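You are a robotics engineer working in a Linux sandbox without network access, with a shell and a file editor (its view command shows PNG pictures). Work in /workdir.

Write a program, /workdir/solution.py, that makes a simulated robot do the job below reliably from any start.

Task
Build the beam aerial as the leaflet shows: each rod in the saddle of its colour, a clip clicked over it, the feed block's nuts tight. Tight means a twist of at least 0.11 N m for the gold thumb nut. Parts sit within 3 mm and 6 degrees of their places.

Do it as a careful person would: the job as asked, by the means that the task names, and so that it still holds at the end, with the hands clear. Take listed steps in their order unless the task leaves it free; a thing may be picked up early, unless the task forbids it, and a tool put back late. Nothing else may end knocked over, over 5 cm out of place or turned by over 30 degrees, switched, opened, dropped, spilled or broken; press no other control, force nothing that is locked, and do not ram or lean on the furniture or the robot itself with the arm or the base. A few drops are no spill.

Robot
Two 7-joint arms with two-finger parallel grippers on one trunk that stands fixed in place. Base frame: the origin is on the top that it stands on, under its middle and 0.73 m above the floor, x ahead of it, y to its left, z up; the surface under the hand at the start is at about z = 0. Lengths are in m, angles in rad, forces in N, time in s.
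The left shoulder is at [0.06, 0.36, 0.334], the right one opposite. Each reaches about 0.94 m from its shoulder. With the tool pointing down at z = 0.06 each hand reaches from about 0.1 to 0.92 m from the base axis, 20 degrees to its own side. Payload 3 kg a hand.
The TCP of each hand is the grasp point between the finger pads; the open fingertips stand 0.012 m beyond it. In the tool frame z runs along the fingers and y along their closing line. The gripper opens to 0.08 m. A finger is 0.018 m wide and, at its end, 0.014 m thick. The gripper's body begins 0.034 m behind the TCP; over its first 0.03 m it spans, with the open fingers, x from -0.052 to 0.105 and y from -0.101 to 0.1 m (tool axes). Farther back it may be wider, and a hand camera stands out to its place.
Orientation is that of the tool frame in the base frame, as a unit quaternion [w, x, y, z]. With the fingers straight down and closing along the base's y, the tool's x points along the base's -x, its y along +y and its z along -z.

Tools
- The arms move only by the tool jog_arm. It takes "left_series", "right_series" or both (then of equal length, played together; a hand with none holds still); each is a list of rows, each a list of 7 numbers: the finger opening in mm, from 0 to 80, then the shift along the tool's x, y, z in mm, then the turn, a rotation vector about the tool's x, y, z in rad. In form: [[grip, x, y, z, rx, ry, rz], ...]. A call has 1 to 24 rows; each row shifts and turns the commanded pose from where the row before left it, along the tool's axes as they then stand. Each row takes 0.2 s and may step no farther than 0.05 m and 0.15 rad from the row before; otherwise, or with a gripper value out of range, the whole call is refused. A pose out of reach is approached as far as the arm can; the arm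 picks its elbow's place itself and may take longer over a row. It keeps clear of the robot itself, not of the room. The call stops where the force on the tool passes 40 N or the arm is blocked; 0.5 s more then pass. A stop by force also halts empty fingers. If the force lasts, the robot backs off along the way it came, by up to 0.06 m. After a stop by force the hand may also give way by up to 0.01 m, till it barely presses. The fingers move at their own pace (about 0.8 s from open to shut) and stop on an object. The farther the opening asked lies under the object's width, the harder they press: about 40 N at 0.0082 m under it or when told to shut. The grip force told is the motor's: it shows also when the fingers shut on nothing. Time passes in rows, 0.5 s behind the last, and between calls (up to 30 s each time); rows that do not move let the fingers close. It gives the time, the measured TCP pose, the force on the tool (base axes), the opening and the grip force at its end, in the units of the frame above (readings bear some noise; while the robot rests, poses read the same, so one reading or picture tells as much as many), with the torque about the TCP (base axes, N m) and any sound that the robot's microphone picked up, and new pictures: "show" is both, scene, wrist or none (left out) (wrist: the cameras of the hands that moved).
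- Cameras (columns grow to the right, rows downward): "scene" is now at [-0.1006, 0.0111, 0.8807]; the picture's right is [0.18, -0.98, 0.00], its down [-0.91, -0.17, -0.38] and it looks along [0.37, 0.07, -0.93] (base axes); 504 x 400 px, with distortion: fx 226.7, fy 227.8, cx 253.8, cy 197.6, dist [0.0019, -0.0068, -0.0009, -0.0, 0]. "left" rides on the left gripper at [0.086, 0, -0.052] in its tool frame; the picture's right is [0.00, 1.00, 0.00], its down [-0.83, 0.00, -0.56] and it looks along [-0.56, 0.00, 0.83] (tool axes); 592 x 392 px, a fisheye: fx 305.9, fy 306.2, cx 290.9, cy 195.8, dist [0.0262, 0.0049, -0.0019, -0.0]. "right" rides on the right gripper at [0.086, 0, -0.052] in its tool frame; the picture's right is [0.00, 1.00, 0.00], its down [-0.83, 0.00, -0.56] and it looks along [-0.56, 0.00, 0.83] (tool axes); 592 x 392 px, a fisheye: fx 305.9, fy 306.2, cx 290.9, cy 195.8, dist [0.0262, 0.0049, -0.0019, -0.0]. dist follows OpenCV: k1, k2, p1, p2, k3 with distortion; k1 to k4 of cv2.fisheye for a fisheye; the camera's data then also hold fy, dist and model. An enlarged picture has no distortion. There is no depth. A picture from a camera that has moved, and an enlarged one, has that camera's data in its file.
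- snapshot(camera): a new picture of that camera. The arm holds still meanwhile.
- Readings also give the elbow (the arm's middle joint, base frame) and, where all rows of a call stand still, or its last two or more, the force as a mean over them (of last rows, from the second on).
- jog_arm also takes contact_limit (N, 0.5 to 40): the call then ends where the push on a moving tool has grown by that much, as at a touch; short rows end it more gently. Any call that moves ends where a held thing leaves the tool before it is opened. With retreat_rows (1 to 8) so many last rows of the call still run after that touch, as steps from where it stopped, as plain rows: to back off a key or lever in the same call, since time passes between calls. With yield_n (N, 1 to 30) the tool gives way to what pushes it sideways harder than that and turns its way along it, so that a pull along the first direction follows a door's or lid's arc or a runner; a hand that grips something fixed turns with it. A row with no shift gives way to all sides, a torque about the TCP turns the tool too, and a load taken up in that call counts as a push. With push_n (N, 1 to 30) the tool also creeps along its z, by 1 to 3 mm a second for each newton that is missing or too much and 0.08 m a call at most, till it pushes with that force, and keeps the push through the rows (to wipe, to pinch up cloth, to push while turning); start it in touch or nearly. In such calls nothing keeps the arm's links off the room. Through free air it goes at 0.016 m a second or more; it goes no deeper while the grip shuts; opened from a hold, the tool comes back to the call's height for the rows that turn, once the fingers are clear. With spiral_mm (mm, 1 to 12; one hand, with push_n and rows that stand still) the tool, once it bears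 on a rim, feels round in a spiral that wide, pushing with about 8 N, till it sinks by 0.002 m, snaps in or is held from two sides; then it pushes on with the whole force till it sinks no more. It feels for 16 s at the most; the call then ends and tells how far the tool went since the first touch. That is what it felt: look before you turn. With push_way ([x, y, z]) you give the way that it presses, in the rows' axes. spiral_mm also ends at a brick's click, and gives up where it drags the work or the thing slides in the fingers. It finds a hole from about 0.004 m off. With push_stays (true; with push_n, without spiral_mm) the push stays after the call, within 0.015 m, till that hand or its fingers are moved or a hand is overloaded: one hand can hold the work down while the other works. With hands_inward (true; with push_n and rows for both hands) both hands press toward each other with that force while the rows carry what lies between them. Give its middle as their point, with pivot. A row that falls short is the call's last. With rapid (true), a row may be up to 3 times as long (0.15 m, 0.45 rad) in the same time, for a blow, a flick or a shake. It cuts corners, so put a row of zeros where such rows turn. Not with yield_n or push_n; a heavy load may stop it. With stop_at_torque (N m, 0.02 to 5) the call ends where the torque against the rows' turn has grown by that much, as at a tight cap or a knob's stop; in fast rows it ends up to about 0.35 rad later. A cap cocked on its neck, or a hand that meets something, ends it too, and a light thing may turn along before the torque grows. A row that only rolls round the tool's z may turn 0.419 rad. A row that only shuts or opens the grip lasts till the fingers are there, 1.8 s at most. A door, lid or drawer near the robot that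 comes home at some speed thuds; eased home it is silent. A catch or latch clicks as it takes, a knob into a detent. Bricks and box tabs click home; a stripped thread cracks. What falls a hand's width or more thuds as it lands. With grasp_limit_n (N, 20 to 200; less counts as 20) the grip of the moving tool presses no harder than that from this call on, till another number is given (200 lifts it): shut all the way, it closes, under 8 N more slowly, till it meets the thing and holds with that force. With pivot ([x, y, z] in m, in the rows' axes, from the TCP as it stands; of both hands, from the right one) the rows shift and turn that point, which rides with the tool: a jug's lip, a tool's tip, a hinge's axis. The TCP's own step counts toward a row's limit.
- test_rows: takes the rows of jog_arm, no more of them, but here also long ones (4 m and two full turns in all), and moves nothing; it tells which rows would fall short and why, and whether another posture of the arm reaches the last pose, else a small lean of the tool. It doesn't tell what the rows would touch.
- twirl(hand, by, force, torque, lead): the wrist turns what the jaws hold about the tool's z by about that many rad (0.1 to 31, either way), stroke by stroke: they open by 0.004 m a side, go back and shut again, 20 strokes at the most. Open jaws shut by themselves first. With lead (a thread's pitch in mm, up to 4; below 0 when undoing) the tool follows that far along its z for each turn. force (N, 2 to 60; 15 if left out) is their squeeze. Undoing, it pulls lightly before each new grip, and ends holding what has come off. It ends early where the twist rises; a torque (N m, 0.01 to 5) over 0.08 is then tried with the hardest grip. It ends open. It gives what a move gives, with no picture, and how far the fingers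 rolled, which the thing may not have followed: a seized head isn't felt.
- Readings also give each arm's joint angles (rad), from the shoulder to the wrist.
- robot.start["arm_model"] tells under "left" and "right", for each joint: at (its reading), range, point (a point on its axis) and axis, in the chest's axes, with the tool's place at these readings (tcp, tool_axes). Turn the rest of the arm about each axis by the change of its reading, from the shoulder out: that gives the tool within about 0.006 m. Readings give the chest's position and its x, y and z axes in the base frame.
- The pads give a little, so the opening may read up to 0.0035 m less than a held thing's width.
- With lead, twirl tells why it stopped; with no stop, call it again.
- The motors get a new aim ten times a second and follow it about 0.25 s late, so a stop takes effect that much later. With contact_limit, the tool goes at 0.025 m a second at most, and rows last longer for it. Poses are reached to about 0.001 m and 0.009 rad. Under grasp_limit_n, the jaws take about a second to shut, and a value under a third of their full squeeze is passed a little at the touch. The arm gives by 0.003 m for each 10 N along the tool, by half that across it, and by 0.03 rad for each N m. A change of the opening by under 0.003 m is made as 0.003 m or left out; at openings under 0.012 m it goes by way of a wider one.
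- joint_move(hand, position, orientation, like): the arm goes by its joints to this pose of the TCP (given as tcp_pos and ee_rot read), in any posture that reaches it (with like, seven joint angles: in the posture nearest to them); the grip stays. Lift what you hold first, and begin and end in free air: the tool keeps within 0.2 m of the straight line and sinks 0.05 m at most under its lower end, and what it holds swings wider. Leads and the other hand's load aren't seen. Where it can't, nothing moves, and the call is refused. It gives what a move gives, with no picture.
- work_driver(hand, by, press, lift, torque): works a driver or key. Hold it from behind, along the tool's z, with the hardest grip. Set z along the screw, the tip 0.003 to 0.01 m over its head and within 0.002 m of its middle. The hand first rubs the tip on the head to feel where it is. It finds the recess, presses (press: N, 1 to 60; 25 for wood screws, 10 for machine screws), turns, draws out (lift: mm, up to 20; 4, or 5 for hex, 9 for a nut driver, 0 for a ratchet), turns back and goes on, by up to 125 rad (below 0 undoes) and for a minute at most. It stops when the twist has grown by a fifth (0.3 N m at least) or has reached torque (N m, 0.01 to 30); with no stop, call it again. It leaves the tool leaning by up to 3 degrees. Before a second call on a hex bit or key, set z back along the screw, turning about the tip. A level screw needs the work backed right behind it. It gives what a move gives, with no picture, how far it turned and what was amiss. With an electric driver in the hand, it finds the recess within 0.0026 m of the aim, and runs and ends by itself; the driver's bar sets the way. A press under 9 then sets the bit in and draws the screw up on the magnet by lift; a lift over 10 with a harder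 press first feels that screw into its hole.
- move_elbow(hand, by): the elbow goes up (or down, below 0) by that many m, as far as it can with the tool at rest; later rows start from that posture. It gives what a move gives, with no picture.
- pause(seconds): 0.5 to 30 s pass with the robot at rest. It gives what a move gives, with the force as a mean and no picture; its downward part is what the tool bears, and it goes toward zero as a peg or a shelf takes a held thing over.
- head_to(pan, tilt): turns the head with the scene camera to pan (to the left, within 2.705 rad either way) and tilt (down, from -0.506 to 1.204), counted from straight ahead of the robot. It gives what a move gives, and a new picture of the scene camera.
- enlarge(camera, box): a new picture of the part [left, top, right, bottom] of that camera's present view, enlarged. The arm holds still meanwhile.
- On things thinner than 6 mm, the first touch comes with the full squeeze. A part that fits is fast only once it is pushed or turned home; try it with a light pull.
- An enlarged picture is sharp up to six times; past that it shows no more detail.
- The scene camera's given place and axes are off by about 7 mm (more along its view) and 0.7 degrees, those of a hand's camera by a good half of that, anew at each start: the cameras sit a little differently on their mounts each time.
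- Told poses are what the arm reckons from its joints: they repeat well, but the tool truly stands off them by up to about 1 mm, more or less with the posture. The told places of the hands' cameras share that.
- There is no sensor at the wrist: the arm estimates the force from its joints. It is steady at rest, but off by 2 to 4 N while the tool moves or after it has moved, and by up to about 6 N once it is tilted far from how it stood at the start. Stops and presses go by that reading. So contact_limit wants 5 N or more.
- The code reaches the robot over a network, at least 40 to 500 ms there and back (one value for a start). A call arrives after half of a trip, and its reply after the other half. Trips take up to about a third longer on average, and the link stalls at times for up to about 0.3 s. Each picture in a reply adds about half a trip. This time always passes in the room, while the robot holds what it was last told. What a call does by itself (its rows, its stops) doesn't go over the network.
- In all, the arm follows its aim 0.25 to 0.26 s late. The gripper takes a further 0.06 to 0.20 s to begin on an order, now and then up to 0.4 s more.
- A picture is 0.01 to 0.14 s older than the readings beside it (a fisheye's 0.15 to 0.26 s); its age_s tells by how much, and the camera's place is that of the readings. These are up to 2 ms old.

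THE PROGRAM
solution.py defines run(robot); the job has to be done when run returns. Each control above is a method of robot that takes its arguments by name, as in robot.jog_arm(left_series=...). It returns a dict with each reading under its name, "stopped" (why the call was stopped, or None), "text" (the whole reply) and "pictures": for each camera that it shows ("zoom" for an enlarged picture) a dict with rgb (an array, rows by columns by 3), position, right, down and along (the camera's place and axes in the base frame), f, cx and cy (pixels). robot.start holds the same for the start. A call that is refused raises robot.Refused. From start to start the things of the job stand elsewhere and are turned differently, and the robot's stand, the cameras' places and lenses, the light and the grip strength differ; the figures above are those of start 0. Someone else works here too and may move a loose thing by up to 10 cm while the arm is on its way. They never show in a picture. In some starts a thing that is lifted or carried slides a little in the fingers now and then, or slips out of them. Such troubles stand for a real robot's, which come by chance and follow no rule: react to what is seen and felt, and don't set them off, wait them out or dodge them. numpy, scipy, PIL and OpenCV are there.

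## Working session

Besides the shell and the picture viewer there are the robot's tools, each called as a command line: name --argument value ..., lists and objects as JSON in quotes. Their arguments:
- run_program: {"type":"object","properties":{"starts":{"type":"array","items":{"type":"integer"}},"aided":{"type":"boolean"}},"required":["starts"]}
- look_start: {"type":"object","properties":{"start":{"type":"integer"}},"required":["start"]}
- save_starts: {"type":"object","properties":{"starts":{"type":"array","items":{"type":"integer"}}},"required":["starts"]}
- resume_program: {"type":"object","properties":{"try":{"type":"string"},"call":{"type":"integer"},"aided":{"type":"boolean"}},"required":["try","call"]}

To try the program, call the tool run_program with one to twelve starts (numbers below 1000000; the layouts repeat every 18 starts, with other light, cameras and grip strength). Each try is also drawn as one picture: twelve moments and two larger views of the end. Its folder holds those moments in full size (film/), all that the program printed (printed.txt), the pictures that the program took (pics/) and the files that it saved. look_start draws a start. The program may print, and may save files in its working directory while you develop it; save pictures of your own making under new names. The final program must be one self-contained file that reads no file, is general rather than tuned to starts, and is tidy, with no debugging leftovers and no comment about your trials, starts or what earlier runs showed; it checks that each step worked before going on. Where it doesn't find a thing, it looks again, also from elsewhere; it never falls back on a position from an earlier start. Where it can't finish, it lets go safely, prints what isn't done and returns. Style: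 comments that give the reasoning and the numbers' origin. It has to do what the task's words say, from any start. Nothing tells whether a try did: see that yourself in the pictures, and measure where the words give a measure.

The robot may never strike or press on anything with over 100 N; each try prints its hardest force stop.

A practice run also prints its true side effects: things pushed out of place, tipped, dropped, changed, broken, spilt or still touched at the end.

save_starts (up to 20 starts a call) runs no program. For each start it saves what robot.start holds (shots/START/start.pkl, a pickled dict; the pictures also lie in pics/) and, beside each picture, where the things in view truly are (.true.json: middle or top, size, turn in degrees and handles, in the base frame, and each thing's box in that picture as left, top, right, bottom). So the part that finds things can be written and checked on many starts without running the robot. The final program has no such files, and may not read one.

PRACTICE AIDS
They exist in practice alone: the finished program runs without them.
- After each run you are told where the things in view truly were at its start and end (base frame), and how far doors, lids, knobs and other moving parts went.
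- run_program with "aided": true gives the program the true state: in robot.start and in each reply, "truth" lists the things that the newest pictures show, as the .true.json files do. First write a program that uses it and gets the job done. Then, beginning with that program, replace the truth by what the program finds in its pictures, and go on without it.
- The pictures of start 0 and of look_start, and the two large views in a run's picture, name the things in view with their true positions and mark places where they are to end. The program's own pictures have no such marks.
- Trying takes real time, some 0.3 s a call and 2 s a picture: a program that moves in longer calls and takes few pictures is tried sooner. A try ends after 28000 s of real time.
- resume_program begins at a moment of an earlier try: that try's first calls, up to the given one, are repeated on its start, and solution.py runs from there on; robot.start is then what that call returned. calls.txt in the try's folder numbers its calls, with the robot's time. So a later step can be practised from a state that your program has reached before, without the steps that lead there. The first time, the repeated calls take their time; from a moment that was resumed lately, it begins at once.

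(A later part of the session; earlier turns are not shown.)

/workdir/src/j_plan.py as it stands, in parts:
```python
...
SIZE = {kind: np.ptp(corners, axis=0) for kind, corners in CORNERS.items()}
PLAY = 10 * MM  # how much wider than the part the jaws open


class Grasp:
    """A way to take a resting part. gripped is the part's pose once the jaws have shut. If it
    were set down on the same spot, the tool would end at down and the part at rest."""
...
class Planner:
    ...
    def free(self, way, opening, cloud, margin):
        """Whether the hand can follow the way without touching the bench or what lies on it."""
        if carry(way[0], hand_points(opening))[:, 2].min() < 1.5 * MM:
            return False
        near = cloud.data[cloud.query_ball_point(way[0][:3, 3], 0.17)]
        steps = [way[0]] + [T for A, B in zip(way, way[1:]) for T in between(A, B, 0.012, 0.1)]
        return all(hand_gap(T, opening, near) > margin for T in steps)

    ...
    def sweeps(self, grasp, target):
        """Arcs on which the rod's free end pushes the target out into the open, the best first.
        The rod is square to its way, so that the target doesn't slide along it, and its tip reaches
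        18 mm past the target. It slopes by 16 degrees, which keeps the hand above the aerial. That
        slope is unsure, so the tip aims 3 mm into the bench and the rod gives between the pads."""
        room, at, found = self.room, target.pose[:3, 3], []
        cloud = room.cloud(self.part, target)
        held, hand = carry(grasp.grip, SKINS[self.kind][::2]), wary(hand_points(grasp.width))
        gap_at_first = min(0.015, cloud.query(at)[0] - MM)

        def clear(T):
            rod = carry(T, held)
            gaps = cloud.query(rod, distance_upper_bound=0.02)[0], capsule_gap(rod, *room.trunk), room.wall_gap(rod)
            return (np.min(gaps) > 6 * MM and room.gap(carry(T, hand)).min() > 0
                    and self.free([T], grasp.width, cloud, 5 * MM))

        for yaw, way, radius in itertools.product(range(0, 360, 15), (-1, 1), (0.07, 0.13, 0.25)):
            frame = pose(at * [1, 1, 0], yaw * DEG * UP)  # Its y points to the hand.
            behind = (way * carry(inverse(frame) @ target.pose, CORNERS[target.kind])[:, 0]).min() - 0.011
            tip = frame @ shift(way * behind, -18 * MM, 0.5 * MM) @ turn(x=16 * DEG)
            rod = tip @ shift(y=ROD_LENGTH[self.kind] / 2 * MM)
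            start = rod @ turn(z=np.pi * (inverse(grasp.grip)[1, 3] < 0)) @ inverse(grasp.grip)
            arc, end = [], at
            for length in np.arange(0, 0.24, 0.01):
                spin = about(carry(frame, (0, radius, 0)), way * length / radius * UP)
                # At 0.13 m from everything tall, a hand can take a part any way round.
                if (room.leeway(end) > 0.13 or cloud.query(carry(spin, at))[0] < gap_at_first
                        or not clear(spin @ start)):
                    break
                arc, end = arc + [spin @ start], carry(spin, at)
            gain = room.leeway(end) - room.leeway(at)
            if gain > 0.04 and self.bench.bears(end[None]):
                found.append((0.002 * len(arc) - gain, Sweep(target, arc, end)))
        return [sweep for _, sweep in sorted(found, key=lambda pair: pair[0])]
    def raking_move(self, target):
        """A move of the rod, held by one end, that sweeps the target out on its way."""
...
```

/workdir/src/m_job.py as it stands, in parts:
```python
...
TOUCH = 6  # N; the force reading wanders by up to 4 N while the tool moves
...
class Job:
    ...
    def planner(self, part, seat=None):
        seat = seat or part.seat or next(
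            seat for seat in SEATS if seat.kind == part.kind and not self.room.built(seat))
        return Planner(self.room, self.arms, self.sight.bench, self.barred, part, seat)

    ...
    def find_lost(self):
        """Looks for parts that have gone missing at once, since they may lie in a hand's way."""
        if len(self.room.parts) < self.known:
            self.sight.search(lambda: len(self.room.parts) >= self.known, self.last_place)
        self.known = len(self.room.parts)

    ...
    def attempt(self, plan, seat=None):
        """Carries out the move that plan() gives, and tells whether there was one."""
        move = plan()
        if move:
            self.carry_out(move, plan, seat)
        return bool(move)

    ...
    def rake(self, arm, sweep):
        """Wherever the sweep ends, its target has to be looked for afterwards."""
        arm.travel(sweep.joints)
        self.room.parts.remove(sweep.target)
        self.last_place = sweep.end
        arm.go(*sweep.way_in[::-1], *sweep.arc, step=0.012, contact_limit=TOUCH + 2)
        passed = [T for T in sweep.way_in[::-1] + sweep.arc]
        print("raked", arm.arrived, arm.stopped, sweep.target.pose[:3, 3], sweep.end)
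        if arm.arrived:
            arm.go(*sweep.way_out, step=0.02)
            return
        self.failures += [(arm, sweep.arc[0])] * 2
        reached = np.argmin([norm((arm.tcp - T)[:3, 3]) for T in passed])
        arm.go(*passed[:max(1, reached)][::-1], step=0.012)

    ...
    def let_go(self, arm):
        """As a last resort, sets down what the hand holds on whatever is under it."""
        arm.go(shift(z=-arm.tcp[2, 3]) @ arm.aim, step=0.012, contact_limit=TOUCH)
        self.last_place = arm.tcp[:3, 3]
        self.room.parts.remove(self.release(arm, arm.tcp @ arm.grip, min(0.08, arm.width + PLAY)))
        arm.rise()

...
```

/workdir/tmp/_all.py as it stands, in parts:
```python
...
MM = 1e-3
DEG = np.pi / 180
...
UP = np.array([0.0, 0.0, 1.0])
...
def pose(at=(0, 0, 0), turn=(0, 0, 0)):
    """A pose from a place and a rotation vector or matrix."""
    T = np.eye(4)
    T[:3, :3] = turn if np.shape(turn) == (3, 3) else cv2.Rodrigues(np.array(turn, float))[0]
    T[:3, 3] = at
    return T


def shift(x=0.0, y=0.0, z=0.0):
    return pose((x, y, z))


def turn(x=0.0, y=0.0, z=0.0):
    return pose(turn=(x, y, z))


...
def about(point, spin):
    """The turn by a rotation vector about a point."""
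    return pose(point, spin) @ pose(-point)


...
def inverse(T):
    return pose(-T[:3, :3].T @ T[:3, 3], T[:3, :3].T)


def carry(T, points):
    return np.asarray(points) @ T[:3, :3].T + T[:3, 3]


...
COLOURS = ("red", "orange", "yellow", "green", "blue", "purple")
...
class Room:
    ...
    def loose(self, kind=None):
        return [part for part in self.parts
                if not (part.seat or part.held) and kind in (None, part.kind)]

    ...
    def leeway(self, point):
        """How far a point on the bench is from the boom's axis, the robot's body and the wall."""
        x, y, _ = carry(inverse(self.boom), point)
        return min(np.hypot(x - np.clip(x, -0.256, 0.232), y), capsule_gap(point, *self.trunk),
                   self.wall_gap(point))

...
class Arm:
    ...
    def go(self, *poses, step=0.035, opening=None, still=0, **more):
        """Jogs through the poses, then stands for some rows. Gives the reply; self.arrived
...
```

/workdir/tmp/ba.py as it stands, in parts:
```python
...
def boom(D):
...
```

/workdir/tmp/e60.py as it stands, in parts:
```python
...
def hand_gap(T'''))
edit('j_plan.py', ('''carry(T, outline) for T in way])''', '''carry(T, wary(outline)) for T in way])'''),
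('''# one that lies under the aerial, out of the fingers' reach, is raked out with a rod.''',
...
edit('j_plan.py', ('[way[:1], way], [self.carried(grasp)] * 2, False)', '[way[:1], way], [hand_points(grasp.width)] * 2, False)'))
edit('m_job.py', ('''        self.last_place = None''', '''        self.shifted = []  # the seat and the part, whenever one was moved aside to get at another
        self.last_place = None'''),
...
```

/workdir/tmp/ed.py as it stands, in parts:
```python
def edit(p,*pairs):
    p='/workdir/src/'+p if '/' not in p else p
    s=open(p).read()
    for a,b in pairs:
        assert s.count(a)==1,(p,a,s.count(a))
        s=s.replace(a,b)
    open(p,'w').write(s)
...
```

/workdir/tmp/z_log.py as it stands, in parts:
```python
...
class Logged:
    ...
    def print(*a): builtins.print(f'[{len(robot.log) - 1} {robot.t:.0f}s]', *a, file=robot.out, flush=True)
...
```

```bash
cd /workdir/tmp; export OMP_NUM_THREADS=1 OPENBLAS_NUM_THREADS=1; python3 - <<'E'
from ed import *
edit('j_plan.py',('''18 mm past the target. It slopes by 16 degrees, which keeps the hand above the aerial. That
        slope is unsure, so the tip aims 3 mm into the bench and the rod gives between the pads."""''',
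'''18 mm past the target. It slopes by 17 degrees, which keeps the hand above the aerial."""'''),
('turn(x=16 * DEG)','turn(x=17 * DEG)'),
('''            start = rod @ turn(z=np.pi * (inverse(grasp.grip)[1, 3] < 0)) @ inverse(grasp.grip)
            arc, end = [], at
            for length in np.arange(0, 0.24, 0.01):
                spin = about(carry(frame, (0, radius, 0)), way * length / radius * UP)
''','''            start = rod @ turn(z=np.pi * (inverse(grasp.grip)[1, 3] < 0)) @ inverse(grasp.grip)
            arc, end = [], at
            for length in np.arange(0, 0.24 * self.free([DIP @ start], grasp.width, cloud, 3 * MM), 0.01):
                spin = about(carry(frame, (way * behind, radius, 0)), way * length / radius * UP)
'''),
('''PLAY = 10 * MM  # how much wider than the part the jaws open
''','''PLAY = 10 * MM  # how much wider than the part the jaws open
# A rod's slope in the fingers is unsure by 2 degrees. So a rake's tip is first pressed on the bench,
# which turns the rod between the pads, and then lifted by this much: it would stick if it dragged.
DIP = shift(z=-6 * MM)
'''))
edit('m_job.py',('''        arm.go(*sweep.way_in[::-1], *sweep.arc, step=0.012, contact_limit=TOUCH + 2)
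        passed = [T for T in sweep.way_in[::-1] + sweep.arc]
        print("raked", arm.arrived, arm.stopped, sweep.target.pose[:3, 3], sweep.end)
''','''        passed = [*sweep.way_in[::-1], DIP @ sweep.arc[0], *sweep.arc]
        arm.go(*passed, step=0.012, contact_limit=TOUCH + 4)
        print("raked", arm.arrived, arm.width, str(arm.stopped)[:18], len(sweep.arc), sweep.target.kind, sweep.target.pose[:3, 3], sweep.end)
'''))
E
cat > z_rake.py <<'E'


# Practice only: rakes the small parts that lie nearest to the boom.
def rake_test(self):
    room = self.room
    for n in range(5):
        self.find_lost()
        for part in sorted(room.loose('clip') + room.loose('nut'), key=lambda p: room.leeway(p.pose[:3, 3]))[:3]:
            if room.leeway(part.pose[:3, 3]) > 0.085: return
            rods = [p for p in room.loose() if p.kind in COLOURS][::-1]
            try:
                if any(self.attempt(lambda: self.planner(rod).raking_move(part)) for rod in rods[:3]): break
            except Setback as e:
                print('setback', e.args[0])
                for arm in self.arms:
                    if arm.load: self.let_go(arm)
                break
    self.find_lost()
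Job.build = rake_test
E
cd ..; tmp/mk.sh tmp/z_log.py tmp/z_rake.py
```

```text
2690 solution.py
```

run_program --starts '[4,10]' --aided true

```text
start 4: the program ran to its end; ended at 376 s after 181 calls; force stops 0; side effects: none; picture: runs/025_start4/film.png
truly, at the start (base frame, m): red aerial rod middle [0.37, 0.4, 0.007], turned -71.0 degrees; orange aerial rod middle [0.116, -0.134, 0.007], turned -6.0 degrees; yellow aerial rod middle [0.208, -0.194, 0.007], turned 151.0 degrees; green aerial rod middle [0.179, 0.187, 0.007], turned -80.0 degrees; blue aerial rod middle [0.276, -0.338, 0.007], turned -62.0 degrees; purple aerial rod middle [0.306, 0.223, 0.007], turned -27.0 degrees; black feed block middle [0.439, -0.058, 0.007], turned 166.0 degrees; white saddle clip middle [0.513, 0.075, 0.008], turned -85.0 degrees; white saddle clip middle [0.226, -0.025, 0.008], turned 146.0 degrees; white saddle clip middle [0.396, 0.312, 0.008], turned 115.0 degrees; white saddle clip middle [0.344, 0.074, 0.008], turned 28.0 degrees; white saddle clip middle [0.236, 0.036, 0.008], turned 132.0 degrees; white saddle clip middle [0.367, -0.253, 0.008], turned -177.0 degrees; gold thumb nut middle [0.312, -0.035, 0.007], turned -111.0 degrees; gold thumb nut middle [0.287, -0.165, 0.007], turned 8.0 degrees; aerial leaflet middle [0.677, 0.02, 0.133], turned -90.0 degrees
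truly, at the end (base frame, m): red aerial rod middle [0.37, 0.4, 0.007], turned -71.0 degrees; orange aerial rod middle [0.116, -0.134, 0.007], turned -6.0 degrees; yellow aerial rod middle [0.208, -0.194, 0.007], turned 151.0 degrees; green aerial rod middle [0.179, 0.187, 0.007], turned -80.0 degrees; blue aerial rod middle [0.432, 0.041, 0.033], turned -148.0 degrees; purple aerial rod middle [0.323, 0.067, 0.028], turned 55.0 degrees; black feed block middle [0.439, -0.058, 0.007], turned 166.0 degrees; white saddle clip middle [0.483, 0.116, 0.008], turned -79.0 degrees; white saddle clip middle [0.226, -0.025, 0.008], turned 146.0 degrees; white saddle clip middle [0.396, 0.312, 0.008], turned 115.0 degrees; white saddle clip middle [0.344, 0.074, 0.008], turned 28.0 degrees; white saddle clip middle [0.236, 0.036, 0.008], turned 132.0 degrees; white saddle clip middle [0.369, -0.352, 0.008], turned -170.0 degrees; gold thumb nut middle [0.312, -0.035, 0.007], turned -111.0 degrees; gold thumb nut middle [0.287, -0.165, 0.007], turned 8.0 degrees

start 10: the program ran to its end; ended at 388 s after 178 calls; force stops 0; side effects: none; picture: runs/025_start10/film.png
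truly, at the start (base frame, m): red aerial rod middle [0.477, 0.09, 0.007], turned 165.0 degrees; orange aerial rod middle [0.475, -0.469, 0.007], turned -3.0 degrees; yellow aerial rod middle [0.152, -0.207, 0.007], turned -72.0 degrees; green aerial rod middle [0.153, 0.118, 0.007], turned -37.0 degrees; blue aerial rod middle [0.288, -0.457, 0.007], turned 135.0 degrees; purple aerial rod middle [0.439, 0.339, 0.007], turned 160.0 degrees; black feed block middle [0.354, -0.095, 0.007], turned -135.0 degrees; white saddle clip middle [0.135, -0.001, 0.008], turned 155.0 degrees; white saddle clip middle [0.537, 0.016, 0.008], turned -82.0 degrees; white saddle clip middle [0.227, -0.045, 0.008], turned 0.0 degrees; white saddle clip middle [0.441, -0.261, 0.008], turned -2.0 degrees; white saddle clip middle [0.245, -0.271, 0.008], turned -143.0 degrees; white saddle clip middle [0.348, 0.07, 0.008], turned -83.0 degrees; gold thumb nut middle [0.485, -0.14, 0.007], turned -89.0 degrees; gold thumb nut middle [0.297, 0.124, 0.007], turned -60.0 degrees; aerial leaflet middle [0.677, -0.03, 0.133], turned -90.0 degrees
truly, at the end (base frame, m):
```

```bash
cd /workdir; wc -l src/*.py; grep -h "raked\|setback" runs/025_*/out.txt | cut -c1-200 | head -40; ls runs | tail -8
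```

```text
    79 src/a_head.py
   200 src/b_shapes.py
   101 src/c_view.py
   130 src/d_fit.py
   271 src/e_match.py
   143 src/g_chain.py
   136 src/h_room.py
   284 src/i_arm.py
   419 src/j_plan.py
   430 src/k_sight.py
   441 src/m_job.py
  2634 total
[64 153s] raked True 0.0046 None 12 clip [0.3467 0.0704 0.008 ] [0.2387 0.0867 0.008 ]
[86 199s] raked True 0.0048 None 11 clip [0.3458 0.0699 0.008 ] [0.2463 0.0631 0.008 ]
[111 252s] raked True 0.0048 None 11 clip [0.3453 0.0696 0.008 ] [0.2458 0.0626 0.008 ]
[136 301s] raked False 0.0046 stopped in row 9 ( 11 clip [0.3458 0.0694 0.008 ] [0.2463 0.0624 0.008 ]
[162 358s] raked True 0.0044 None 13 clip [0.3464 0.0695 0.008 ] [0.2552 0.0034 0.008 ]
[49 106s] raked True 0.0048 None 12 clip [ 0.3688 -0.2521  0.008 ] [ 0.3751 -0.3616  0.008 ]
[67 145s] raked True 0.0051 None 12 clip [0.345  0.0752 0.008 ] [0.2423 0.0952 0.008 ]
[88 190s] setback the part slipped out of the fingers
[143 296s] setback the purple part isn't where it was seen
[171 356s] raked False 0.0043 stopped in row 20  23 clip [0.3445 0.0736 0.008 ] [0.5164 0.1731 0.008 ]
[172 357s] setback the part slipped out of the fingers
023_start0
023_start10
023_start15
023_start4
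023_start7
024_start4
025_start10
025_start4
```

```bash
cd /workdir; cat src/a_head.py src/b_shapes.py
```

```text
import collections
import heapq
import itertools

import cv2
import numpy as np
from scipy import ndimage
from scipy.optimize import least_squares
from scipy.spatial import ConvexHull, cKDTree
from scipy.spatial.transform import Rotation

MM = 1e-3
DEG = np.pi / 180
HANDS = ("left", "right")
UP = np.array([0.0, 0.0, 1.0])


# ----------------------------------------------------------------------------------------
# Poses are 4 x 4 matrices in the base frame.
# ----------------------------------------------------------------------------------------

def pose(at=(0, 0, 0), turn=(0, 0, 0)):
    """A pose from a place and a rotation vector or matrix."""
    T = np.eye(4)
    T[:3, :3] = turn if np.shape(turn) == (3, 3) else cv2.Rodrigues(np.array(turn, float))[0]
    T[:3, 3] = at
    return T


def shift(x=0.0, y=0.0, z=0.0):
    return pose((x, y, z))


def turn(x=0.0, y=0.0, z=0.0):
    return pose(turn=(x, y, z))


def downward(at, yaw):
    """The tool pointing down with its fingers closing along that bearing."""
    return pose(at, (0, 0, yaw - np.pi / 2)) @ turn(y=np.pi)


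def about(point, spin):
    """The turn by a rotation vector about a point."""
    return pose(point, spin) @ pose(-point)


def bearing(v):
    return np.arctan2(v[1], v[0])


def inverse(T):
    return pose(-T[:3, :3].T @ T[:3, 3], T[:3, :3].T)


def carry(T, points):
    return np.asarray(points) @ T[:3, :3].T + T[:3, 3]


def rotvec(T):
    return Rotation.from_matrix(T[..., :3, :3]).as_rotvec()


def norm(v):
    return np.linalg.norm(v, axis=-1)


def unit(v):
    return v / np.maximum(norm(v), 1e-12)[..., None]


def apart(A, B):
    """The distance and the angle between two poses."""
    return norm(A[:3, 3] - B[:3, 3]), norm(rotvec(inverse(A) @ B))


def ramp(x, zero, one):
    return np.clip((x - zero) / (one - zero), 0, 1)


# ----------------------------------------------------------------------------------------
# Shapes: unions of convex solids. Sizes are in mm, measured in enlarged pictures.
# ----------------------------------------------------------------------------------------

class Solid:
    """The convex hull of some corners (mm), grown by the radius of its rounded edges."""

    def __init__(self, corners, stuff, radius=0.0):
        self.corners = np.array(corners, float) * MM
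        self.stuff, self.radius = stuff, radius * MM
        hull = ConvexHull(self.corners)
        self.planes = np.unique(hull.equations.round(7), axis=0)
        self.planes[:, 3] -= self.radius
        edges = []
        for face, neighbours in enumerate(hull.neighbors):
            for corner, other in enumerate(neighbours):
                n1, n2 = hull.equations[face, :3], hull.equations[other, :3]
                if other > face and n1 @ n2 < 0.9999:
                    a, b = self.corners[np.delete(hull.simplices[face], corner)]
                    count = max(1, round(norm(b - a) / (1.5 * MM)))
                    for t in (np.arange(count) + 0.5) / count:
                        edges.append([a + t * (b - a), unit(b - a), n1, n2])
        # Points along the edges, each with the edge's direction and its two faces' normals.
        self.points, self.along, self.n1, self.n2 = np.array(edges).transpose(1, 0, 2)
        self.middle = self.corners.mean(0)
        self.reach = norm(self.corners - self.middle).max() + self.radius
        self.hull = self.corners + 0.9 * self.radius * np.sign(self.corners - self.middle)

    def hides(self, eye, points):
        """Which points this solid hides from the eye. Its skin, where its own edges lie,
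        doesn't count."""
        offsets = self.planes[:, 3] + 0.1 * MM + 0.45 * self.radius
        at_eye, at_point = self.planes[:, :3] @ eye + offsets, points @ self.planes[:, :3].T + offsets
        with np.errstate(divide="ignore", invalid="ignore"):
            t = at_eye / (at_eye - at_point)
        enter = np.where((at_eye > 0) & (at_point <= 0), t, 0).max(1)
        leave = np.where((at_eye <= 0) & (at_point > 0), t, 1).min(1)
        return (enter < leave) & ~((at_eye > 0) & (at_point > 0)).any(1)

    def gap(self, points):
        """The points' distance from the solid: exact beside a face, a little less at a corner."""
        return (points @ self.planes[:, :3].T + self.planes[:, 3]).max(-1)


def box(x, y, z, stuff, radius=0.0):
    """Each span is (from, to), or a width about zero."""
    spans = [sorted(s) if np.ndim(s) else (-s / 2, s / 2) for s in (x, y, z)]
    return Solid(list(itertools.product(*[(a + radius, b - radius) for a, b in spans])),
                 stuff, radius)


def lathe(rings, stuff, axis=2, at=(0, 0, 0), sides=20):
    """A round solid through rings of (place along the axis, diameter)."""
    angles = np.arange(sides) * 2 * np.pi / sides
    corners = [np.roll([d / 2 * np.cos(a), d / 2 * np.sin(a), h], axis - 2) + at
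               for h, d in rings for a in angles]
    return Solid(corners, stuff)


def cylinder(span, diameter, stuff, **more):
    return lathe([(span[0], diameter), (span[1], diameter)], stuff, **more)


COLOURS = ("red", "orange", "yellow", "green", "blue", "purple")
ROD_LENGTH = dict(zip(COLOURS, (174, 153, 150, 147, 144, 140)))

# Each part has its origin in its middle and, once it is built in, x along the boom and z up.


def rod_shape(colour):
    end = ROD_LENGTH[colour] / 2
    solids = [box(14, 22, 14, colour, 1.0)]
    for s in (-1, 1):
        solids += [cylinder((s * 11, s * (end - 14)), 6, "pale", axis=1, sides=12),
                   cylinder((s * (end - 14), s * end), 7, colour, axis=1, sides=12)]
    return solids


def block_shape():
    outline = [(sx * (29 + 4 * np.cos(a)), sy * (9 + 4 * np.sin(a)), z) for sx in (-1, 1)
               for sy in (-1, 1) for a in np.linspace(0, np.pi / 2, 5) for z in (-6, 6)]
    return [Solid(outline, "black", 1.0)] + [
        solid for s in (-1, 1) for solid in (
            cylinder((s * 14, s * 82), 6, "orange", axis=1, sides=12),
            cylinder((-7.05, 7.05), 5.6, "hole", at=(s * 22, 0, 0), sides=12))]


def nut_shape():
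    return [cylinder((-3.5, 6.5), 17.5, "gold"), cylinder((-6.5, -3.5), 11, "gold"),
            cylinder((-6.55, 6.55), 5.4, "hole", sides=12)]


def clip_shape():
    leg = [(10.45, 6.1), (13.6, 6.1), (13.6, -10.3), (11.5, -10.3), (10.45, -9.3)]
    return [box(27.1, 15.9, (6.1, 10.35), "steel", 0.9)] + [
        Solid([(s * x, y, z) for x, z in leg for y in (-7.95, 7.95)], "steel") for s in (-1, 1)]


SHAPES = {colour: rod_shape(colour) for colour in COLOURS}
SHAPES.update(block=block_shape(), nut=nut_shape(), clip=clip_shape())

# The boom's origin is on the table under the yellow saddle; x runs towards purple.
SADDLE_X = dict(zip(COLOURS, (-227, -67, 0, 67, 134, 201)))
SEAT_X = -147
STUD_X = (SEAT_X - 22, SEAT_X + 22)
STAND_X = (-195.3, 167.6)
DECK = 52  # height of the saddles' floors and of the feed block's seat
WALL = 58  # height of the saddles' walls and guide posts
STUD_TOP = 77.5


def saddle_shape(colour):
    x = SADDLE_X[colour]
    solids = [box((x - 16, x + 16), 29, (38, DECK), colour, 1.5)]
    for s in (-1, 1):
        solids += [box((x + s * 8.7, x + s * 10), 28.2, (DECK, WALL), colour),
                   box((x - 7.4, x + 7.4), (s * 12.7, s * 14.1), (DECK, WALL), colour)]
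        solids += [box((x + s * 10, x + s * 15), (t * 10, t * 13.1), (DECK, WALL), colour)
                   for t in (-1, 1)]
    return solids


def boom_shape():
    solids = [box((-253, 228), 20.3, (30.2, 49.9), "pale", 0.8),
              box((-256.5, -253), 21.6, (29.2, 50.8), "black", 0.8),
              box((228, 231.7), 21.6, (29.2, 50.8), "black", 0.8),
              box((SEAT_X - 35, SEAT_X + 35), 30, (38, DECK), "black", 1.5),
              cylinder((15, 24), 6, "gold", axis=1, at=(SEAT_X, 0, 45), sides=12)]
    solids += [lathe([(DECK, 4.8), (STUD_TOP - 3, 4.8), (STUD_TOP, 1.4)], "gold", at=(x, 0, 0),
                     sides=12) for x in STUD_X]
    for x, s in itertools.product(STAND_X, (-1, 1)):
        solids += [box((x - 10, x + 10), (s * 10, s * 16), (0, 47), "black", 1.0),
                   box((x - 7.5, x + 7.5), (s * 16, s * 32), (0, 4), "black", 1.0)]
    return solids + [solid for colour in COLOURS for solid in saddle_shape(colour)]


SHAPES["boom"] = boom_shape()

# The leaflet's origin is the middle of its foot, with y towards the wall. The sheet leans back
# by 30 degrees on a prop that ends 193 mm behind.
SHAPES["leaflet"] = [Solid([(x, y + t, z) for x in (-210, 210) for y, z in ((0, 2), (150, 263))
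                            for t in (0, 1.5)], "pale")]
LEAFLET_ROOM = Solid([(x, y, z) for x in (-210, 210)
                      for y, z in ((-2, 0), (150, 265), (193, 265), (193, 0))], "pale")


def skin(solids):
    """Points on a shape's surface, about 4 mm apart, its corners among them."""
    solids = [solid for solid in solids if solid.stuff != "hole"]
    points = [solid.hull for solid in solids]
    for solid in solids:
        for a, b, c in solid.hull[ConvexHull(solid.hull).simplices]:
            count = int(max(norm(b - a), norm(c - a)) / (2 * MM)) + 2
            s, t = np.array(np.nonzero(np.tri(count)[::-1]))[..., None] / (count - 1)
            points.append(a + s * (b - a) + t * (c - a))
    points = np.vstack(points)
    return points[np.unique(np.floor(points / (4 * MM)), axis=0, return_index=True)[1]]


SKINS = {kind: skin(solids) for kind, solids in SHAPES.items()}
CORNERS = {kind: np.vstack([solid.hull for solid in solids]) for kind, solids in SHAPES.items()}


def resting(kind, T):
    """T, raised or lowered till the part touches the bench."""
    return shift(z=-carry(T, CORNERS[kind])[:, 2].min()) @ T


def aloft(T):
    """Whether a part lies on the aerial. On the bench, none has its middle over 14 mm up."""
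    return T[2, 3] > 0.016


def lengthwise(middle, axis):
    """The pose of a rod or the block that lies along the axis and isn't rolled about it."""
    y = unit(axis)
    x = unit(np.cross(y, UP))
    return pose(middle, np.column_stack([x, y, np.cross(x, y)]))


class Seat:
    """The place of one part in the aerial: its middle at x and z (mm) on the boom."""

    def __init__(self, name, kind, x, z, needs=None):
        self.name, self.kind, self.needs = name, kind, needs
        self.pose = shift(x * MM, 0, z * MM)


def leaflet_steps():
    """The seats in the leaflet's order: feed block, nuts, rods, clips."""
    block = Seat("feed block", "block", SEAT_X, 59)
    nuts = [Seat(f"thumb nut {k + 1}", "nut", x, 72.5, block) for k, x in enumerate(STUD_X)]
    rods = [Seat(f"{colour} rod", colour, SADDLE_X[colour], 61) for colour in COLOURS]
    clips = [Seat(f"clip on the {rod.name}", "clip", SADDLE_X[rod.kind], 62.3, rod) for rod in rods]
    return [block, *nuts, *rods, *clips]


SEATS = leaflet_steps()
```

```bash
cd /workdir; cat src/m_job.py
```

```text
# ----------------------------------------------------------------------------------------
# The job.
# ----------------------------------------------------------------------------------------

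TOUCH = 6  # N; the force reading wanders by up to 4 N while the tool moves
# How high a part is held over its seat for a look: 8 mm or more over the studs or walls.
LOOK_LIFT = {"block": 0.034, "nut": 0.022, "clip": 0.024, **dict.fromkeys(COLOURS, 0.02)}
# How far over its seat a part comes to rest by itself: a nut on the thread, a clip on its catches.
FIRST_TOUCH = {"block": 0.0, "nut": 5.3 * MM, "clip": 1 * MM, **dict.fromkeys(COLOURS, 0.0)}
PITCH = 0.8  # mm; the studs are M5
TWIST = 0.16  # N m; the 0.11 asked for, and a margin for the wrist's estimate


def pose_error(kind, A, B):
    """The distance and angle between two poses of a part; a nut's turn doesn't count."""
    distance, angle = apart(A, B)
    return distance, np.arccos(min(1.0, A[:3, 2] @ B[:3, 2])) if kind == "nut" else angle


class Job:
    def __init__(self, robot):
        self.robot = robot
        chest = pose(robot.start["chest position"], np.array(robot.start["chest axes"]).T)
        self.room = Room({hand: Chain(robot.start["arm_model"][hand], chest) for hand in HANDS})
        self.arms = [Arm(robot, hand, self.room) for hand in HANDS]
        self.arms[0].other, self.arms[1].other = self.arms[::-1]
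        self.sight = Sight(robot, self.room, self.arms)
        self.failures = []  # the arm and the tool's pose, wherever one didn't get through
        self.shifted = []  # the seat and the part, whenever one was moved aside to get at another
        self.last_place = None  # where a part that goes missing was last
        self.known = 0  # how many parts were known after the latest search

    def prepare(self):
        """Gets the arms out of the way, calibrates the cameras and finds the parts."""
        self.sight.find_fixtures()
        for arm in self.arms:
            arm.choose_park()
        self.park()
        self.sight.turn_head(0, 1.2)
        self.sight.find_fixtures()
        for arm in self.arms:
            self.sight.calibrate_hand(arm)
        mean = (self.arms[0].boom + self.arms[1].boom) / 2
        self.room.boom = pose(mean[:3, 3] * [1, 1, 0], bearing(mean[:3, 0]) * UP)
        self.sight.search(self.sight.all_found)
        self.known = len(self.room.parts)

    def park(self):
        """The arm that is farther out to its side goes first, to make way for the other."""
        for arm in sorted(self.arms, key=lambda arm: -arm.tcp[1, 3] * arm.chain.shoulder[1]):
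            arm.retire()

    # Choosing the next move.

    def barred(self, arm, T):
        gaps = [apart(T, tried) for other, tried in self.failures if other is arm]
        return sum(distance < 0.012 and angle < 10 * DEG for distance, angle in gaps) >= 2

    def planner(self, part, seat=None):
        seat = seat or part.seat or next(
            seat for seat in SEATS if seat.kind == part.kind and not self.room.built(seat))
        return Planner(self.room, self.arms, self.sight.bench, self.barred, part, seat)

    def move_towards(self, seat, parts):
        """The move that gets one of the parts farthest on its way to the seat."""
        goal = self.room.boom @ seat.pose
        parts = sorted(parts, key=lambda part: (-round(part.pose[2, 2]), norm((part.pose - goal)[:3, 3])))
        planners = [self.planner(part, seat) for part in parts]
        ways = Planner.fitting_move, Planner.tipping_move, Planner.clearing_move
        return next(filter(None, (way(planner) for way, planner in itertools.product(ways, planners))), None)

    def forget(self, near=None):
        """Strikes loose parts off the list so that they are looked for anew: all, or those within
        the hand's reach of one."""
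        for part in self.room.loose():
            if near is None or norm((part.pose - near.pose)[:3, 3]) < 0.1:
                self.room.parts.remove(part)

    def find_lost(self):
        """Looks for parts that have gone missing at once, since they may lie in a hand's way."""
        if len(self.room.parts) < self.known:
            self.sight.search(lambda: len(self.room.parts) >= self.known, self.last_place)
        self.known = len(self.room.parts)

    def move_aside(self, part):
        """Moves a part to open bench, upright if that can be done in the same go. Tells whether
        there was a way to."""
        def plan():
            planner = self.planner(part)
            return planner.tipping_move() or planner.clearing_move()

        return self.attempt(plan) or self.rake_out(part)

    def rake_out(self, target):
        """Sweeps a hemmed-in part out with a rod: with a loose one if there is any, or else with
        the last that has no clip on yet. Tells whether there was a way to."""
        room = self.room
        if aloft(target.pose) or room.leeway(target.pose[:3, 3]) > 0.08:
            return False
        unclipped = [room.built(seat.needs) for seat in SEATS[::-1] if seat.kind == "clip" and not room.built(seat)]
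        rods = [part for part in room.loose() + unclipped if part and part.kind in COLOURS and part is not target]
        return any(self.attempt(lambda: self.planner(rod).raking_move(target)) for rod in rods[:4])

    def attempt(self, plan, seat=None):
        """Carries out the move that plan() gives, and tells whether there was one."""
        move = plan()
        if move:
            self.carry_out(move, plan, seat)
        return bool(move)

    def clear_the_way(self, seat):
        """Moves out one part that the growing aerial would shut in. Tells whether there was one."""
        for part in self.room.loose():
            if part.kind != seat.kind and part.tries < 2:
                part.tries += 1
                if self.planner(part).gets_shut_in() and self.move_aside(part):
                    return True
                part.tries = 2
        return False

    def advance(self, seat):
        """Makes one move for the seat's sake."""
        room = self.room
        if not room.loose(seat.kind):
            self.sight.search(lambda: room.loose(seat.kind))
        if not room.loose(seat.kind):
            self.forget()  # It may have been taken for another part, or for a phantom.
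            self.sight.phantoms.clear()
            raise Setback("the part isn't to be found", 4)
        move = self.move_towards(seat, room.loose(seat.kind))
        if move:
            return self.carry_out(move, lambda: self.move_towards(seat, [move.part]), seat)
        wanted = cKDTree(np.vstack([carry(part.pose, SKINS[part.kind]) for part in room.loose(seat.kind)]))
        others = [(wanted.query(carry(part.pose, SKINS[part.kind]))[0].min(), part)
                  for part in room.loose() if part.kind != seat.kind]
        for distance, part in sorted(others, key=lambda pair: pair[0]):
            if distance < 0.12 and (seat, part) not in self.shifted:
                self.shifted.append((seat, part))
                if self.move_aside(part):
                    return
        if any(self.rake_out(part) for part in room.loose(seat.kind)):
            return
        self.failures.clear()
        for part in room.loose(seat.kind):
            self.last_place = part.pose[:3, 3]
            self.sight.strike_off(part)
        raise Setback("neither hand can get at the part", 3)

    # Carrying a move out.

    def carry_out(self, move, replan, seat):
        """Looks at the part from above it, plans anew from that, and moves it."""
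        part = move.part
        self.last_place = part.pose[:3, 3]
        for _ in range(3):
            arm = move.arm
            print("MOVE", part.kind, arm.hand, "seat" if move.seated is not None else move.rest[:3, 3], round(move.cost, 2), part.pose[:3, 3], move.grasp.tool[:3, 2])
            try:
                arm.travel(move.joints)
                self.sight.examine(arm, part)
            except Setback:
                self.failures += [(arm, move.grasp.tool)] * (1 if arm.is_near(move.way_in[-1]) else 2)
                raise
            move = replan()
            if not move:
                raise Setback("seen from close by, the part lies too awkwardly")
            arm = move.arm
            if arm.is_near(move.way_in[-1]) and np.abs(arm.joints - move.joints).max() < 0.6:
                break
        else:
            arm.travel(move.joints)
        print("MOVE", part.kind, arm.hand, "seat" if move.seated is not None else move.rest[:3, 3], round(move.cost, 2), part.pose[:3, 3], move.grasp.tool[:3, 2])
        self.take_hold(move)
        if part.kind == "nut" and aloft(part.pose):  # It has caught on its thread and won't lift off.
            return self.fasten(arm, seat, move.seated)
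        self.lift(move)
        over_origin = arm.joints
        try:
            if move.sweep:
                self.rake(arm, move.sweep)
            arm.travel(move.next_joints)
            if move.seated is None:
                self.set_down(arm, move.way_down, move.way_off, move.rest, move.grasp.opening)
            else:
                self.lower_into_seat(arm, seat, move.seated)
                self.fasten(arm, seat, move.seated)
        except Setback:
            self.last_place = arm.tcp[:3, 3]
            if arm.load:
                self.failures.append((arm, move.way_down[0] if move.seated is None else
                                      self.room.boom @ move.seated @ inverse(move.grasp.grip)))
                arm.travel(over_origin)
                self.set_down(arm, move.way_out, move.way_in, move.grasp.gripped, move.grasp.opening)
            elif move.seated is not None and part not in self.room.parts:
                over_seat = shift(z=FIRST_TOUCH[part.kind]) @ arm.boom @ move.seated
                if norm((arm.tcp @ arm.grip - over_seat)[:2, 3]) < 0.005:  # It may have fallen onto it.
                    self.room.parts.append(Part(part.kind, over_seat))
            raise

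    def rake(self, arm, sweep):
        """Wherever the sweep ends, its target has to be looked for afterwards."""
        arm.travel(sweep.joints)
        self.room.parts.remove(sweep.target)
        self.last_place = sweep.end
        passed = [*sweep.way_in[::-1], DIP @ sweep.arc[0], *sweep.arc]
        arm.go(*passed, step=0.012, contact_limit=TOUCH + 4)
        print("raked", arm.arrived, arm.width, str(arm.stopped)[:18], len(sweep.arc), sweep.target.kind, sweep.target.pose[:3, 3], sweep.end)
        if arm.arrived:
            arm.go(*sweep.way_out, step=0.02)
            return
        self.failures += [(arm, sweep.arc[0])] * 2
        reached = np.argmin([norm((arm.tcp - T)[:3, 3]) for T in passed])
        arm.go(*passed[:max(1, reached)][::-1], step=0.012)

    def descend(self, arm, way):
        """Goes down a way: briskly while the hand is 12 mm clear of everything, and then
        feeling for a touch. Gives the distance by which it fell short."""
        way = [arm.aim, *way[::-1]]
        steps = [T for A, B in zip(way, way[1:]) for T in between(A, B, 0.012, 0.1)]
        cloud = self.room.cloud(arm.load)

        def clear(T):
            points = carry(T, arm.outline())
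            return points[:, 2].min() > 0.014 and cloud.query(points)[0].min() > 0.012 and hand_gap(
                T, max(arm.width, arm.opening), cloud.data[cloud.query_ball_point(T[:3, 3], 0.17)]) > 0.012

        brisk = len(list(itertools.takewhile(clear, steps[:-1])))
        if brisk:
            arm.go(*steps[:brisk - 1][1::2], steps[brisk - 1])
        if arm.arrived:
            arm.go(*steps[brisk:], step=0.012, contact_limit=TOUCH + 2)
        return norm((arm.tcp - steps[-1])[:3, 3])

    def withdraw(self, arm, way):
        """Goes up a way from wherever the tool is on it."""
        arm.go(*[T for T in way[1:-1] if T[2, 3] > arm.tcp[2, 3]], way[-1], step=0.02)

    def take_hold(self, move):
        arm, part, grasp = move.arm, move.part, move.grasp
        self.sight.glimpses.clear()
        arm.sounds = ""
        arm.jaws(grasp.opening)
        if self.descend(arm, move.way_in) > 3 * MM:
            # A touch means that things lie otherwise than thought; without one, it is the arm
            # that can't get there.
            self.failures += [(arm, grasp.tool)] * (1 if arm.stopped else 2)
            if arm.stopped:
                self.forget(near=part)
            self.withdraw(arm, move.way_in)
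            raise Setback("the hand didn't get down to the part")
        arm.jaws(0)
        # The pads give by up to 3.5 mm. Any hold will do just to move the part.
        exact = move.seated is not None or grasp.down is not grasp.tool
        print("grasp", part.kind, arm.width, grasp.width, (arm.tcp - grasp.tool)[:3, 3] / MM)
        if arm.width < 2 * MM or (exact and not -3.5 * MM < arm.width - grasp.width < 1.5 * MM):
            self.failures.append((arm, grasp.tool))
            arm.jaws(min(0.08, max(grasp.opening, arm.width + 4 * MM)))
            self.withdraw(arm, move.way_in)
            raise Setback("the jaws didn't shut on the part as they should")
        arm.load, arm.grip = part, inverse(arm.tcp) @ grasp.gripped
        part.held, part.seat = True, None
        arm.grip[1, 3] = grasp.grip[1, 3]  # The jaws centre the part.

    def lift(self, move):
        arm, grasp, (low, out, high) = move.arm, move.grasp, move.way_out
        if np.abs(out - low).max() > 1e-6:
            arm.go(low, out, step=0.01, contact_limit=TOUCH + 4)
            if not arm.arrived:
                self.failures += [(arm, grasp.tool)] * 2
                self.release(arm, arm.tcp @ arm.grip, grasp.opening)
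                arm.rise()
                raise Setback("the part caught on something")
        arm.go(high, step=0.02)

    def release(self, arm, T, opening):
        part, arm.load = arm.load, None
        part.held, part.pose = False, T
        arm.jaws(opening)
        return part

    def set_down(self, arm, way_down, way_off, rest, opening):
        """Lets go only once the bench is felt. The last of the way is slow, or it would knock."""
        self.descend(arm, [shift(z=3 * MM) @ way_down[0], *way_down[1:]])
        if arm.arrived:
            arm.go(shift(z=-12 * MM) @ arm.aim, step=1.2 * MM, contact_limit=TOUCH)
        print("set down", (arm.tcp - way_down[0])[:3, 3] / MM)
        if arm.arrived:
            raise Setback("there is no bench under the part")
        self.release(arm, rest, opening).tries = 2
        self.withdraw(arm, way_off)

    # Building a part in.

    def look_at_seat(self, arm, seat, *poses):
        """An enlarged picture of the seat and of its part at these poses, and the boom's pose
        in it. Errors of the camera and the arm then cancel between the boom and the part."""
        corners = CORNERS[seat.kind].clip(-0.045, 0.045)
        deck = carry(arm.boom @ seat.pose, [(x, y, -0.012) for x in (-0.03, 0.03) for y in (-0.02, 0.02)])
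        view = arm.look(np.vstack([deck] + [carry(T, 1.15 * corners) for T in poses]))
        blockers = self.room.solids()[:-2] + arm.solids() + [(SHAPES[seat.kind], poses[0])]
        T, share = fit(view, SHAPES["boom"], arm.boom, [2.5 * MM, 2.5 * MM, 0.8 * MM, 0, 0, 0.5 * DEG],
                       blockers=blockers)
        print("  boom", round(share, 2), ((T - arm.boom) @ seat.pose)[:3, 3] / MM, rotvec(inverse(arm.boom) @ T)[2] / DEG)
        return view, T if share > 0.35 else arm.boom

    def measure_grip(self, arm, view, planned):
        """Finds the held part in the picture. It may have slid or turned between the pads."""
        kind, axes, blockers = arm.load.kind, arm.tcp[:3, :3], arm.solids()
        near = [2.5 * MM, 1.5 * MM, 0.8 * MM, 1 * DEG, 3 * DEG, 1 * DEG * (kind != "nut")]
        T, share = fit(view, SHAPES[kind], arm.tcp @ arm.grip, near, axes, blockers)
        slid = arm.tcp @ arm.grip
        for spread in ([10 * MM, 1.5 * MM, 8 * MM, 0, 20 * DEG, 0], near):
            slid, slid_share = fit(view, SHAPES[kind], slid, spread, axes, blockers)
        print("  grip", round(share, 2), (inverse(arm.tcp) @ T - arm.grip)[:3, 3] / MM, rotvec(inverse(arm.tcp) @ T @ inverse(arm.grip)) / DEG, "| slid", round(slid_share, 2), (inverse(arm.tcp) @ slid - arm.grip)[:3, 3] / MM, rotvec(inverse(arm.tcp) @ slid @ inverse(arm.grip)) / DEG)
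        if slid_share > share + 0.05:
            T, share = slid, slid_share
        arm.grip = inverse(arm.tcp) @ T
        if share < 0.45 or arm.grip[:3, 2] @ planned[:3, 2] < np.cos(14 * DEG):
            raise Setback("the part sits badly in the fingers")

    def in_place(self, arm, view, part, boom):
        """Checks in the picture that a built part sits well within the 3 mm and 6 degrees that are
        allowed. If it doesn't, it has to be looked for anew."""
        kind, should = part.kind, boom @ inverse(self.room.boom) @ part.pose
        blockers = self.room.solids(part) + arm.solids()
        blockers += [(SHAPES[arm.load.kind], arm.tcp @ arm.grip)] if arm.load else []
        T, share = refit(view, kind, should, blockers)
        distance, angle = pose_error(kind, T, should)
        print("  in place", kind, round(share, 2), (inverse(should) @ T)[:3, 3] / MM, round(angle / DEG, 1))
        if share < 0.4 or distance > 2.5 * MM or angle > 5 * DEG:
            self.room.parts.remove(part)
            raise Setback(f"the {part.seat.name} isn't in its place")

    def align(self, arm, seat, seated):
        """Holds the part over its seat and corrects that by sight. Gives the tool's pose with the
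        part home."""
        goal, planned = arm.boom @ seated @ inverse(arm.grip), arm.grip
        for _ in range(4):
            arm.go(shift(z=LOOK_LIFT[seat.kind]) @ goal, step=0.012, contact_limit=TOUCH + 2)
            view, boom = self.look_at_seat(arm, seat, arm.tcp @ arm.grip)
            self.measure_grip(arm, view, planned)
            if seat.kind == "clip":
                self.in_place(arm, view, self.room.built(seat.needs), boom)
            before, goal = goal, boom @ seated @ inverse(arm.grip)
            distance, angle = apart(before, goal)
            if distance < 2.5 * MM and angle < 2.5 * DEG:
                return goal
        raise Setback("the part doesn't keep still in the fingers")

    def lower_into_seat(self, arm, seat, seated):
        """Lowers the part till it bears on its seat; if it lands on a rim, feels round for the way in."""
        for attempt in range(3):
            goal = self.align(arm, seat, seated)
            # The tool stands a little off its aim, and keeps doing so on the way down.
            aim = pose((arm.aim - arm.tcp)[:3, 3]) @ goal
            touch = FIRST_TOUCH[seat.kind]
            arm.go(shift(z=LOOK_LIFT[seat.kind] - 2 * MM) @ aim, shift(z=touch - 4 * MM) @ aim,
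                   step=2 * MM, contact_limit=TOUCH)
            height = (arm.tcp - goal)[2, 3] - touch
            print("  lowered", seat.kind, round(height / MM, 1), (arm.tcp - goal)[:2, 3] / MM)
            if height > 2 * MM and attempt:
                height = (arm.press(10, spiral_mm=3) - goal)[2, 3] - touch
                print("  spiral", round(height / MM, 1))
            if height < 2 * MM:
                return goal
            arm.go(shift(z=LOOK_LIFT[seat.kind] - height - touch) @ arm.aim, step=0.01)
        raise Setback("the part doesn't go into its seat")

    def click(self, arm):
        """Push fits take up to 30 N. This one may have snapped at the first touch already."""
        for force in (16, 23, 30):
            arm.press(force)
            if "snap" in arm.sounds.split("pop")[-1]:
                return
        raise Setback("the clip doesn't click")

    def tighten(self, arm):
        """The thread is 5.3 mm long, which is 42 rad. Tells whether the twist was reached."""
        for _ in range(5):
            reply = arm.note(self.robot.twirl(hand=arm.hand, by=15, force=25, torque=TWIST, lead=PITCH))
            arm.aim = arm.tcp
            if "torque asked for" in reply["text"]:
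                return True
        return False

    def fasten(self, arm, seat, seated):
        """Clicks or screws a part that is on its seat home, lets go, and checks it."""
        opening, fast = arm.width + PLAY, True
        if seat.kind == "clip":
            self.click(arm)
        if seat.kind == "nut":
            part, arm.load = arm.load, None
            fast = self.tighten(arm)
            arm.load = part
        part = self.release(arm, self.room.boom @ seated, opening)
        part.seat = seat
        arm.go(shift(z=0.045) @ arm.aim, step=0.015)
        view, boom = self.look_at_seat(arm, seat, arm.boom @ seated)
        self.in_place(arm, view, part, boom)
        if not fast:
            part.seat = None
            raise Setback("the nut doesn't get tight")
        print("BUILT", seat.name)

    def let_go(self, arm):
        """As a last resort, sets down what the hand holds on whatever is under it."""
        arm.go(shift(z=-arm.tcp[2, 3]) @ arm.aim, step=0.012, contact_limit=TOUCH)
        self.last_place = arm.tcp[:3, 3]
        self.room.parts.remove(self.release(arm, arm.tcp @ arm.grip, min(0.08, arm.width + PLAY)))
        arm.rise()

    def build(self):
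        """Works through the leaflet in its order, and goes back to a step that has come undone."""
        trouble = dict.fromkeys(SEATS, 0.0)
        while seat := next((seat for seat in SEATS if not self.room.built(seat)), None):
            if trouble[seat] > 22:
                raise Setback(f"the {seat.name} can't be built in")
            trouble[seat] += 0.25  # so that no step can go on for ever
            try:
                self.find_lost()
                if not self.clear_the_way(seat):
                    self.advance(seat)
            except Setback as setback:
                print(f"{seat.name}: {setback.args[0]}")
                trouble[seat] += setback.weight
                for arm in self.arms:
                    if arm.load:
                        self.let_go(arm)


def run(robot):
    job = Job(robot)
    for stage in (lambda: (job.prepare(), job.build()), job.park):
        try:
            stage()
        except Setback as setback:
            print(f"Stopped: {setback.args[0]}")
    undone = [seat.name for seat in SEATS if not job.room.built(seat)]
    print("Not done: " + ", ".join(undone) if undone else "The aerial is built.")
```

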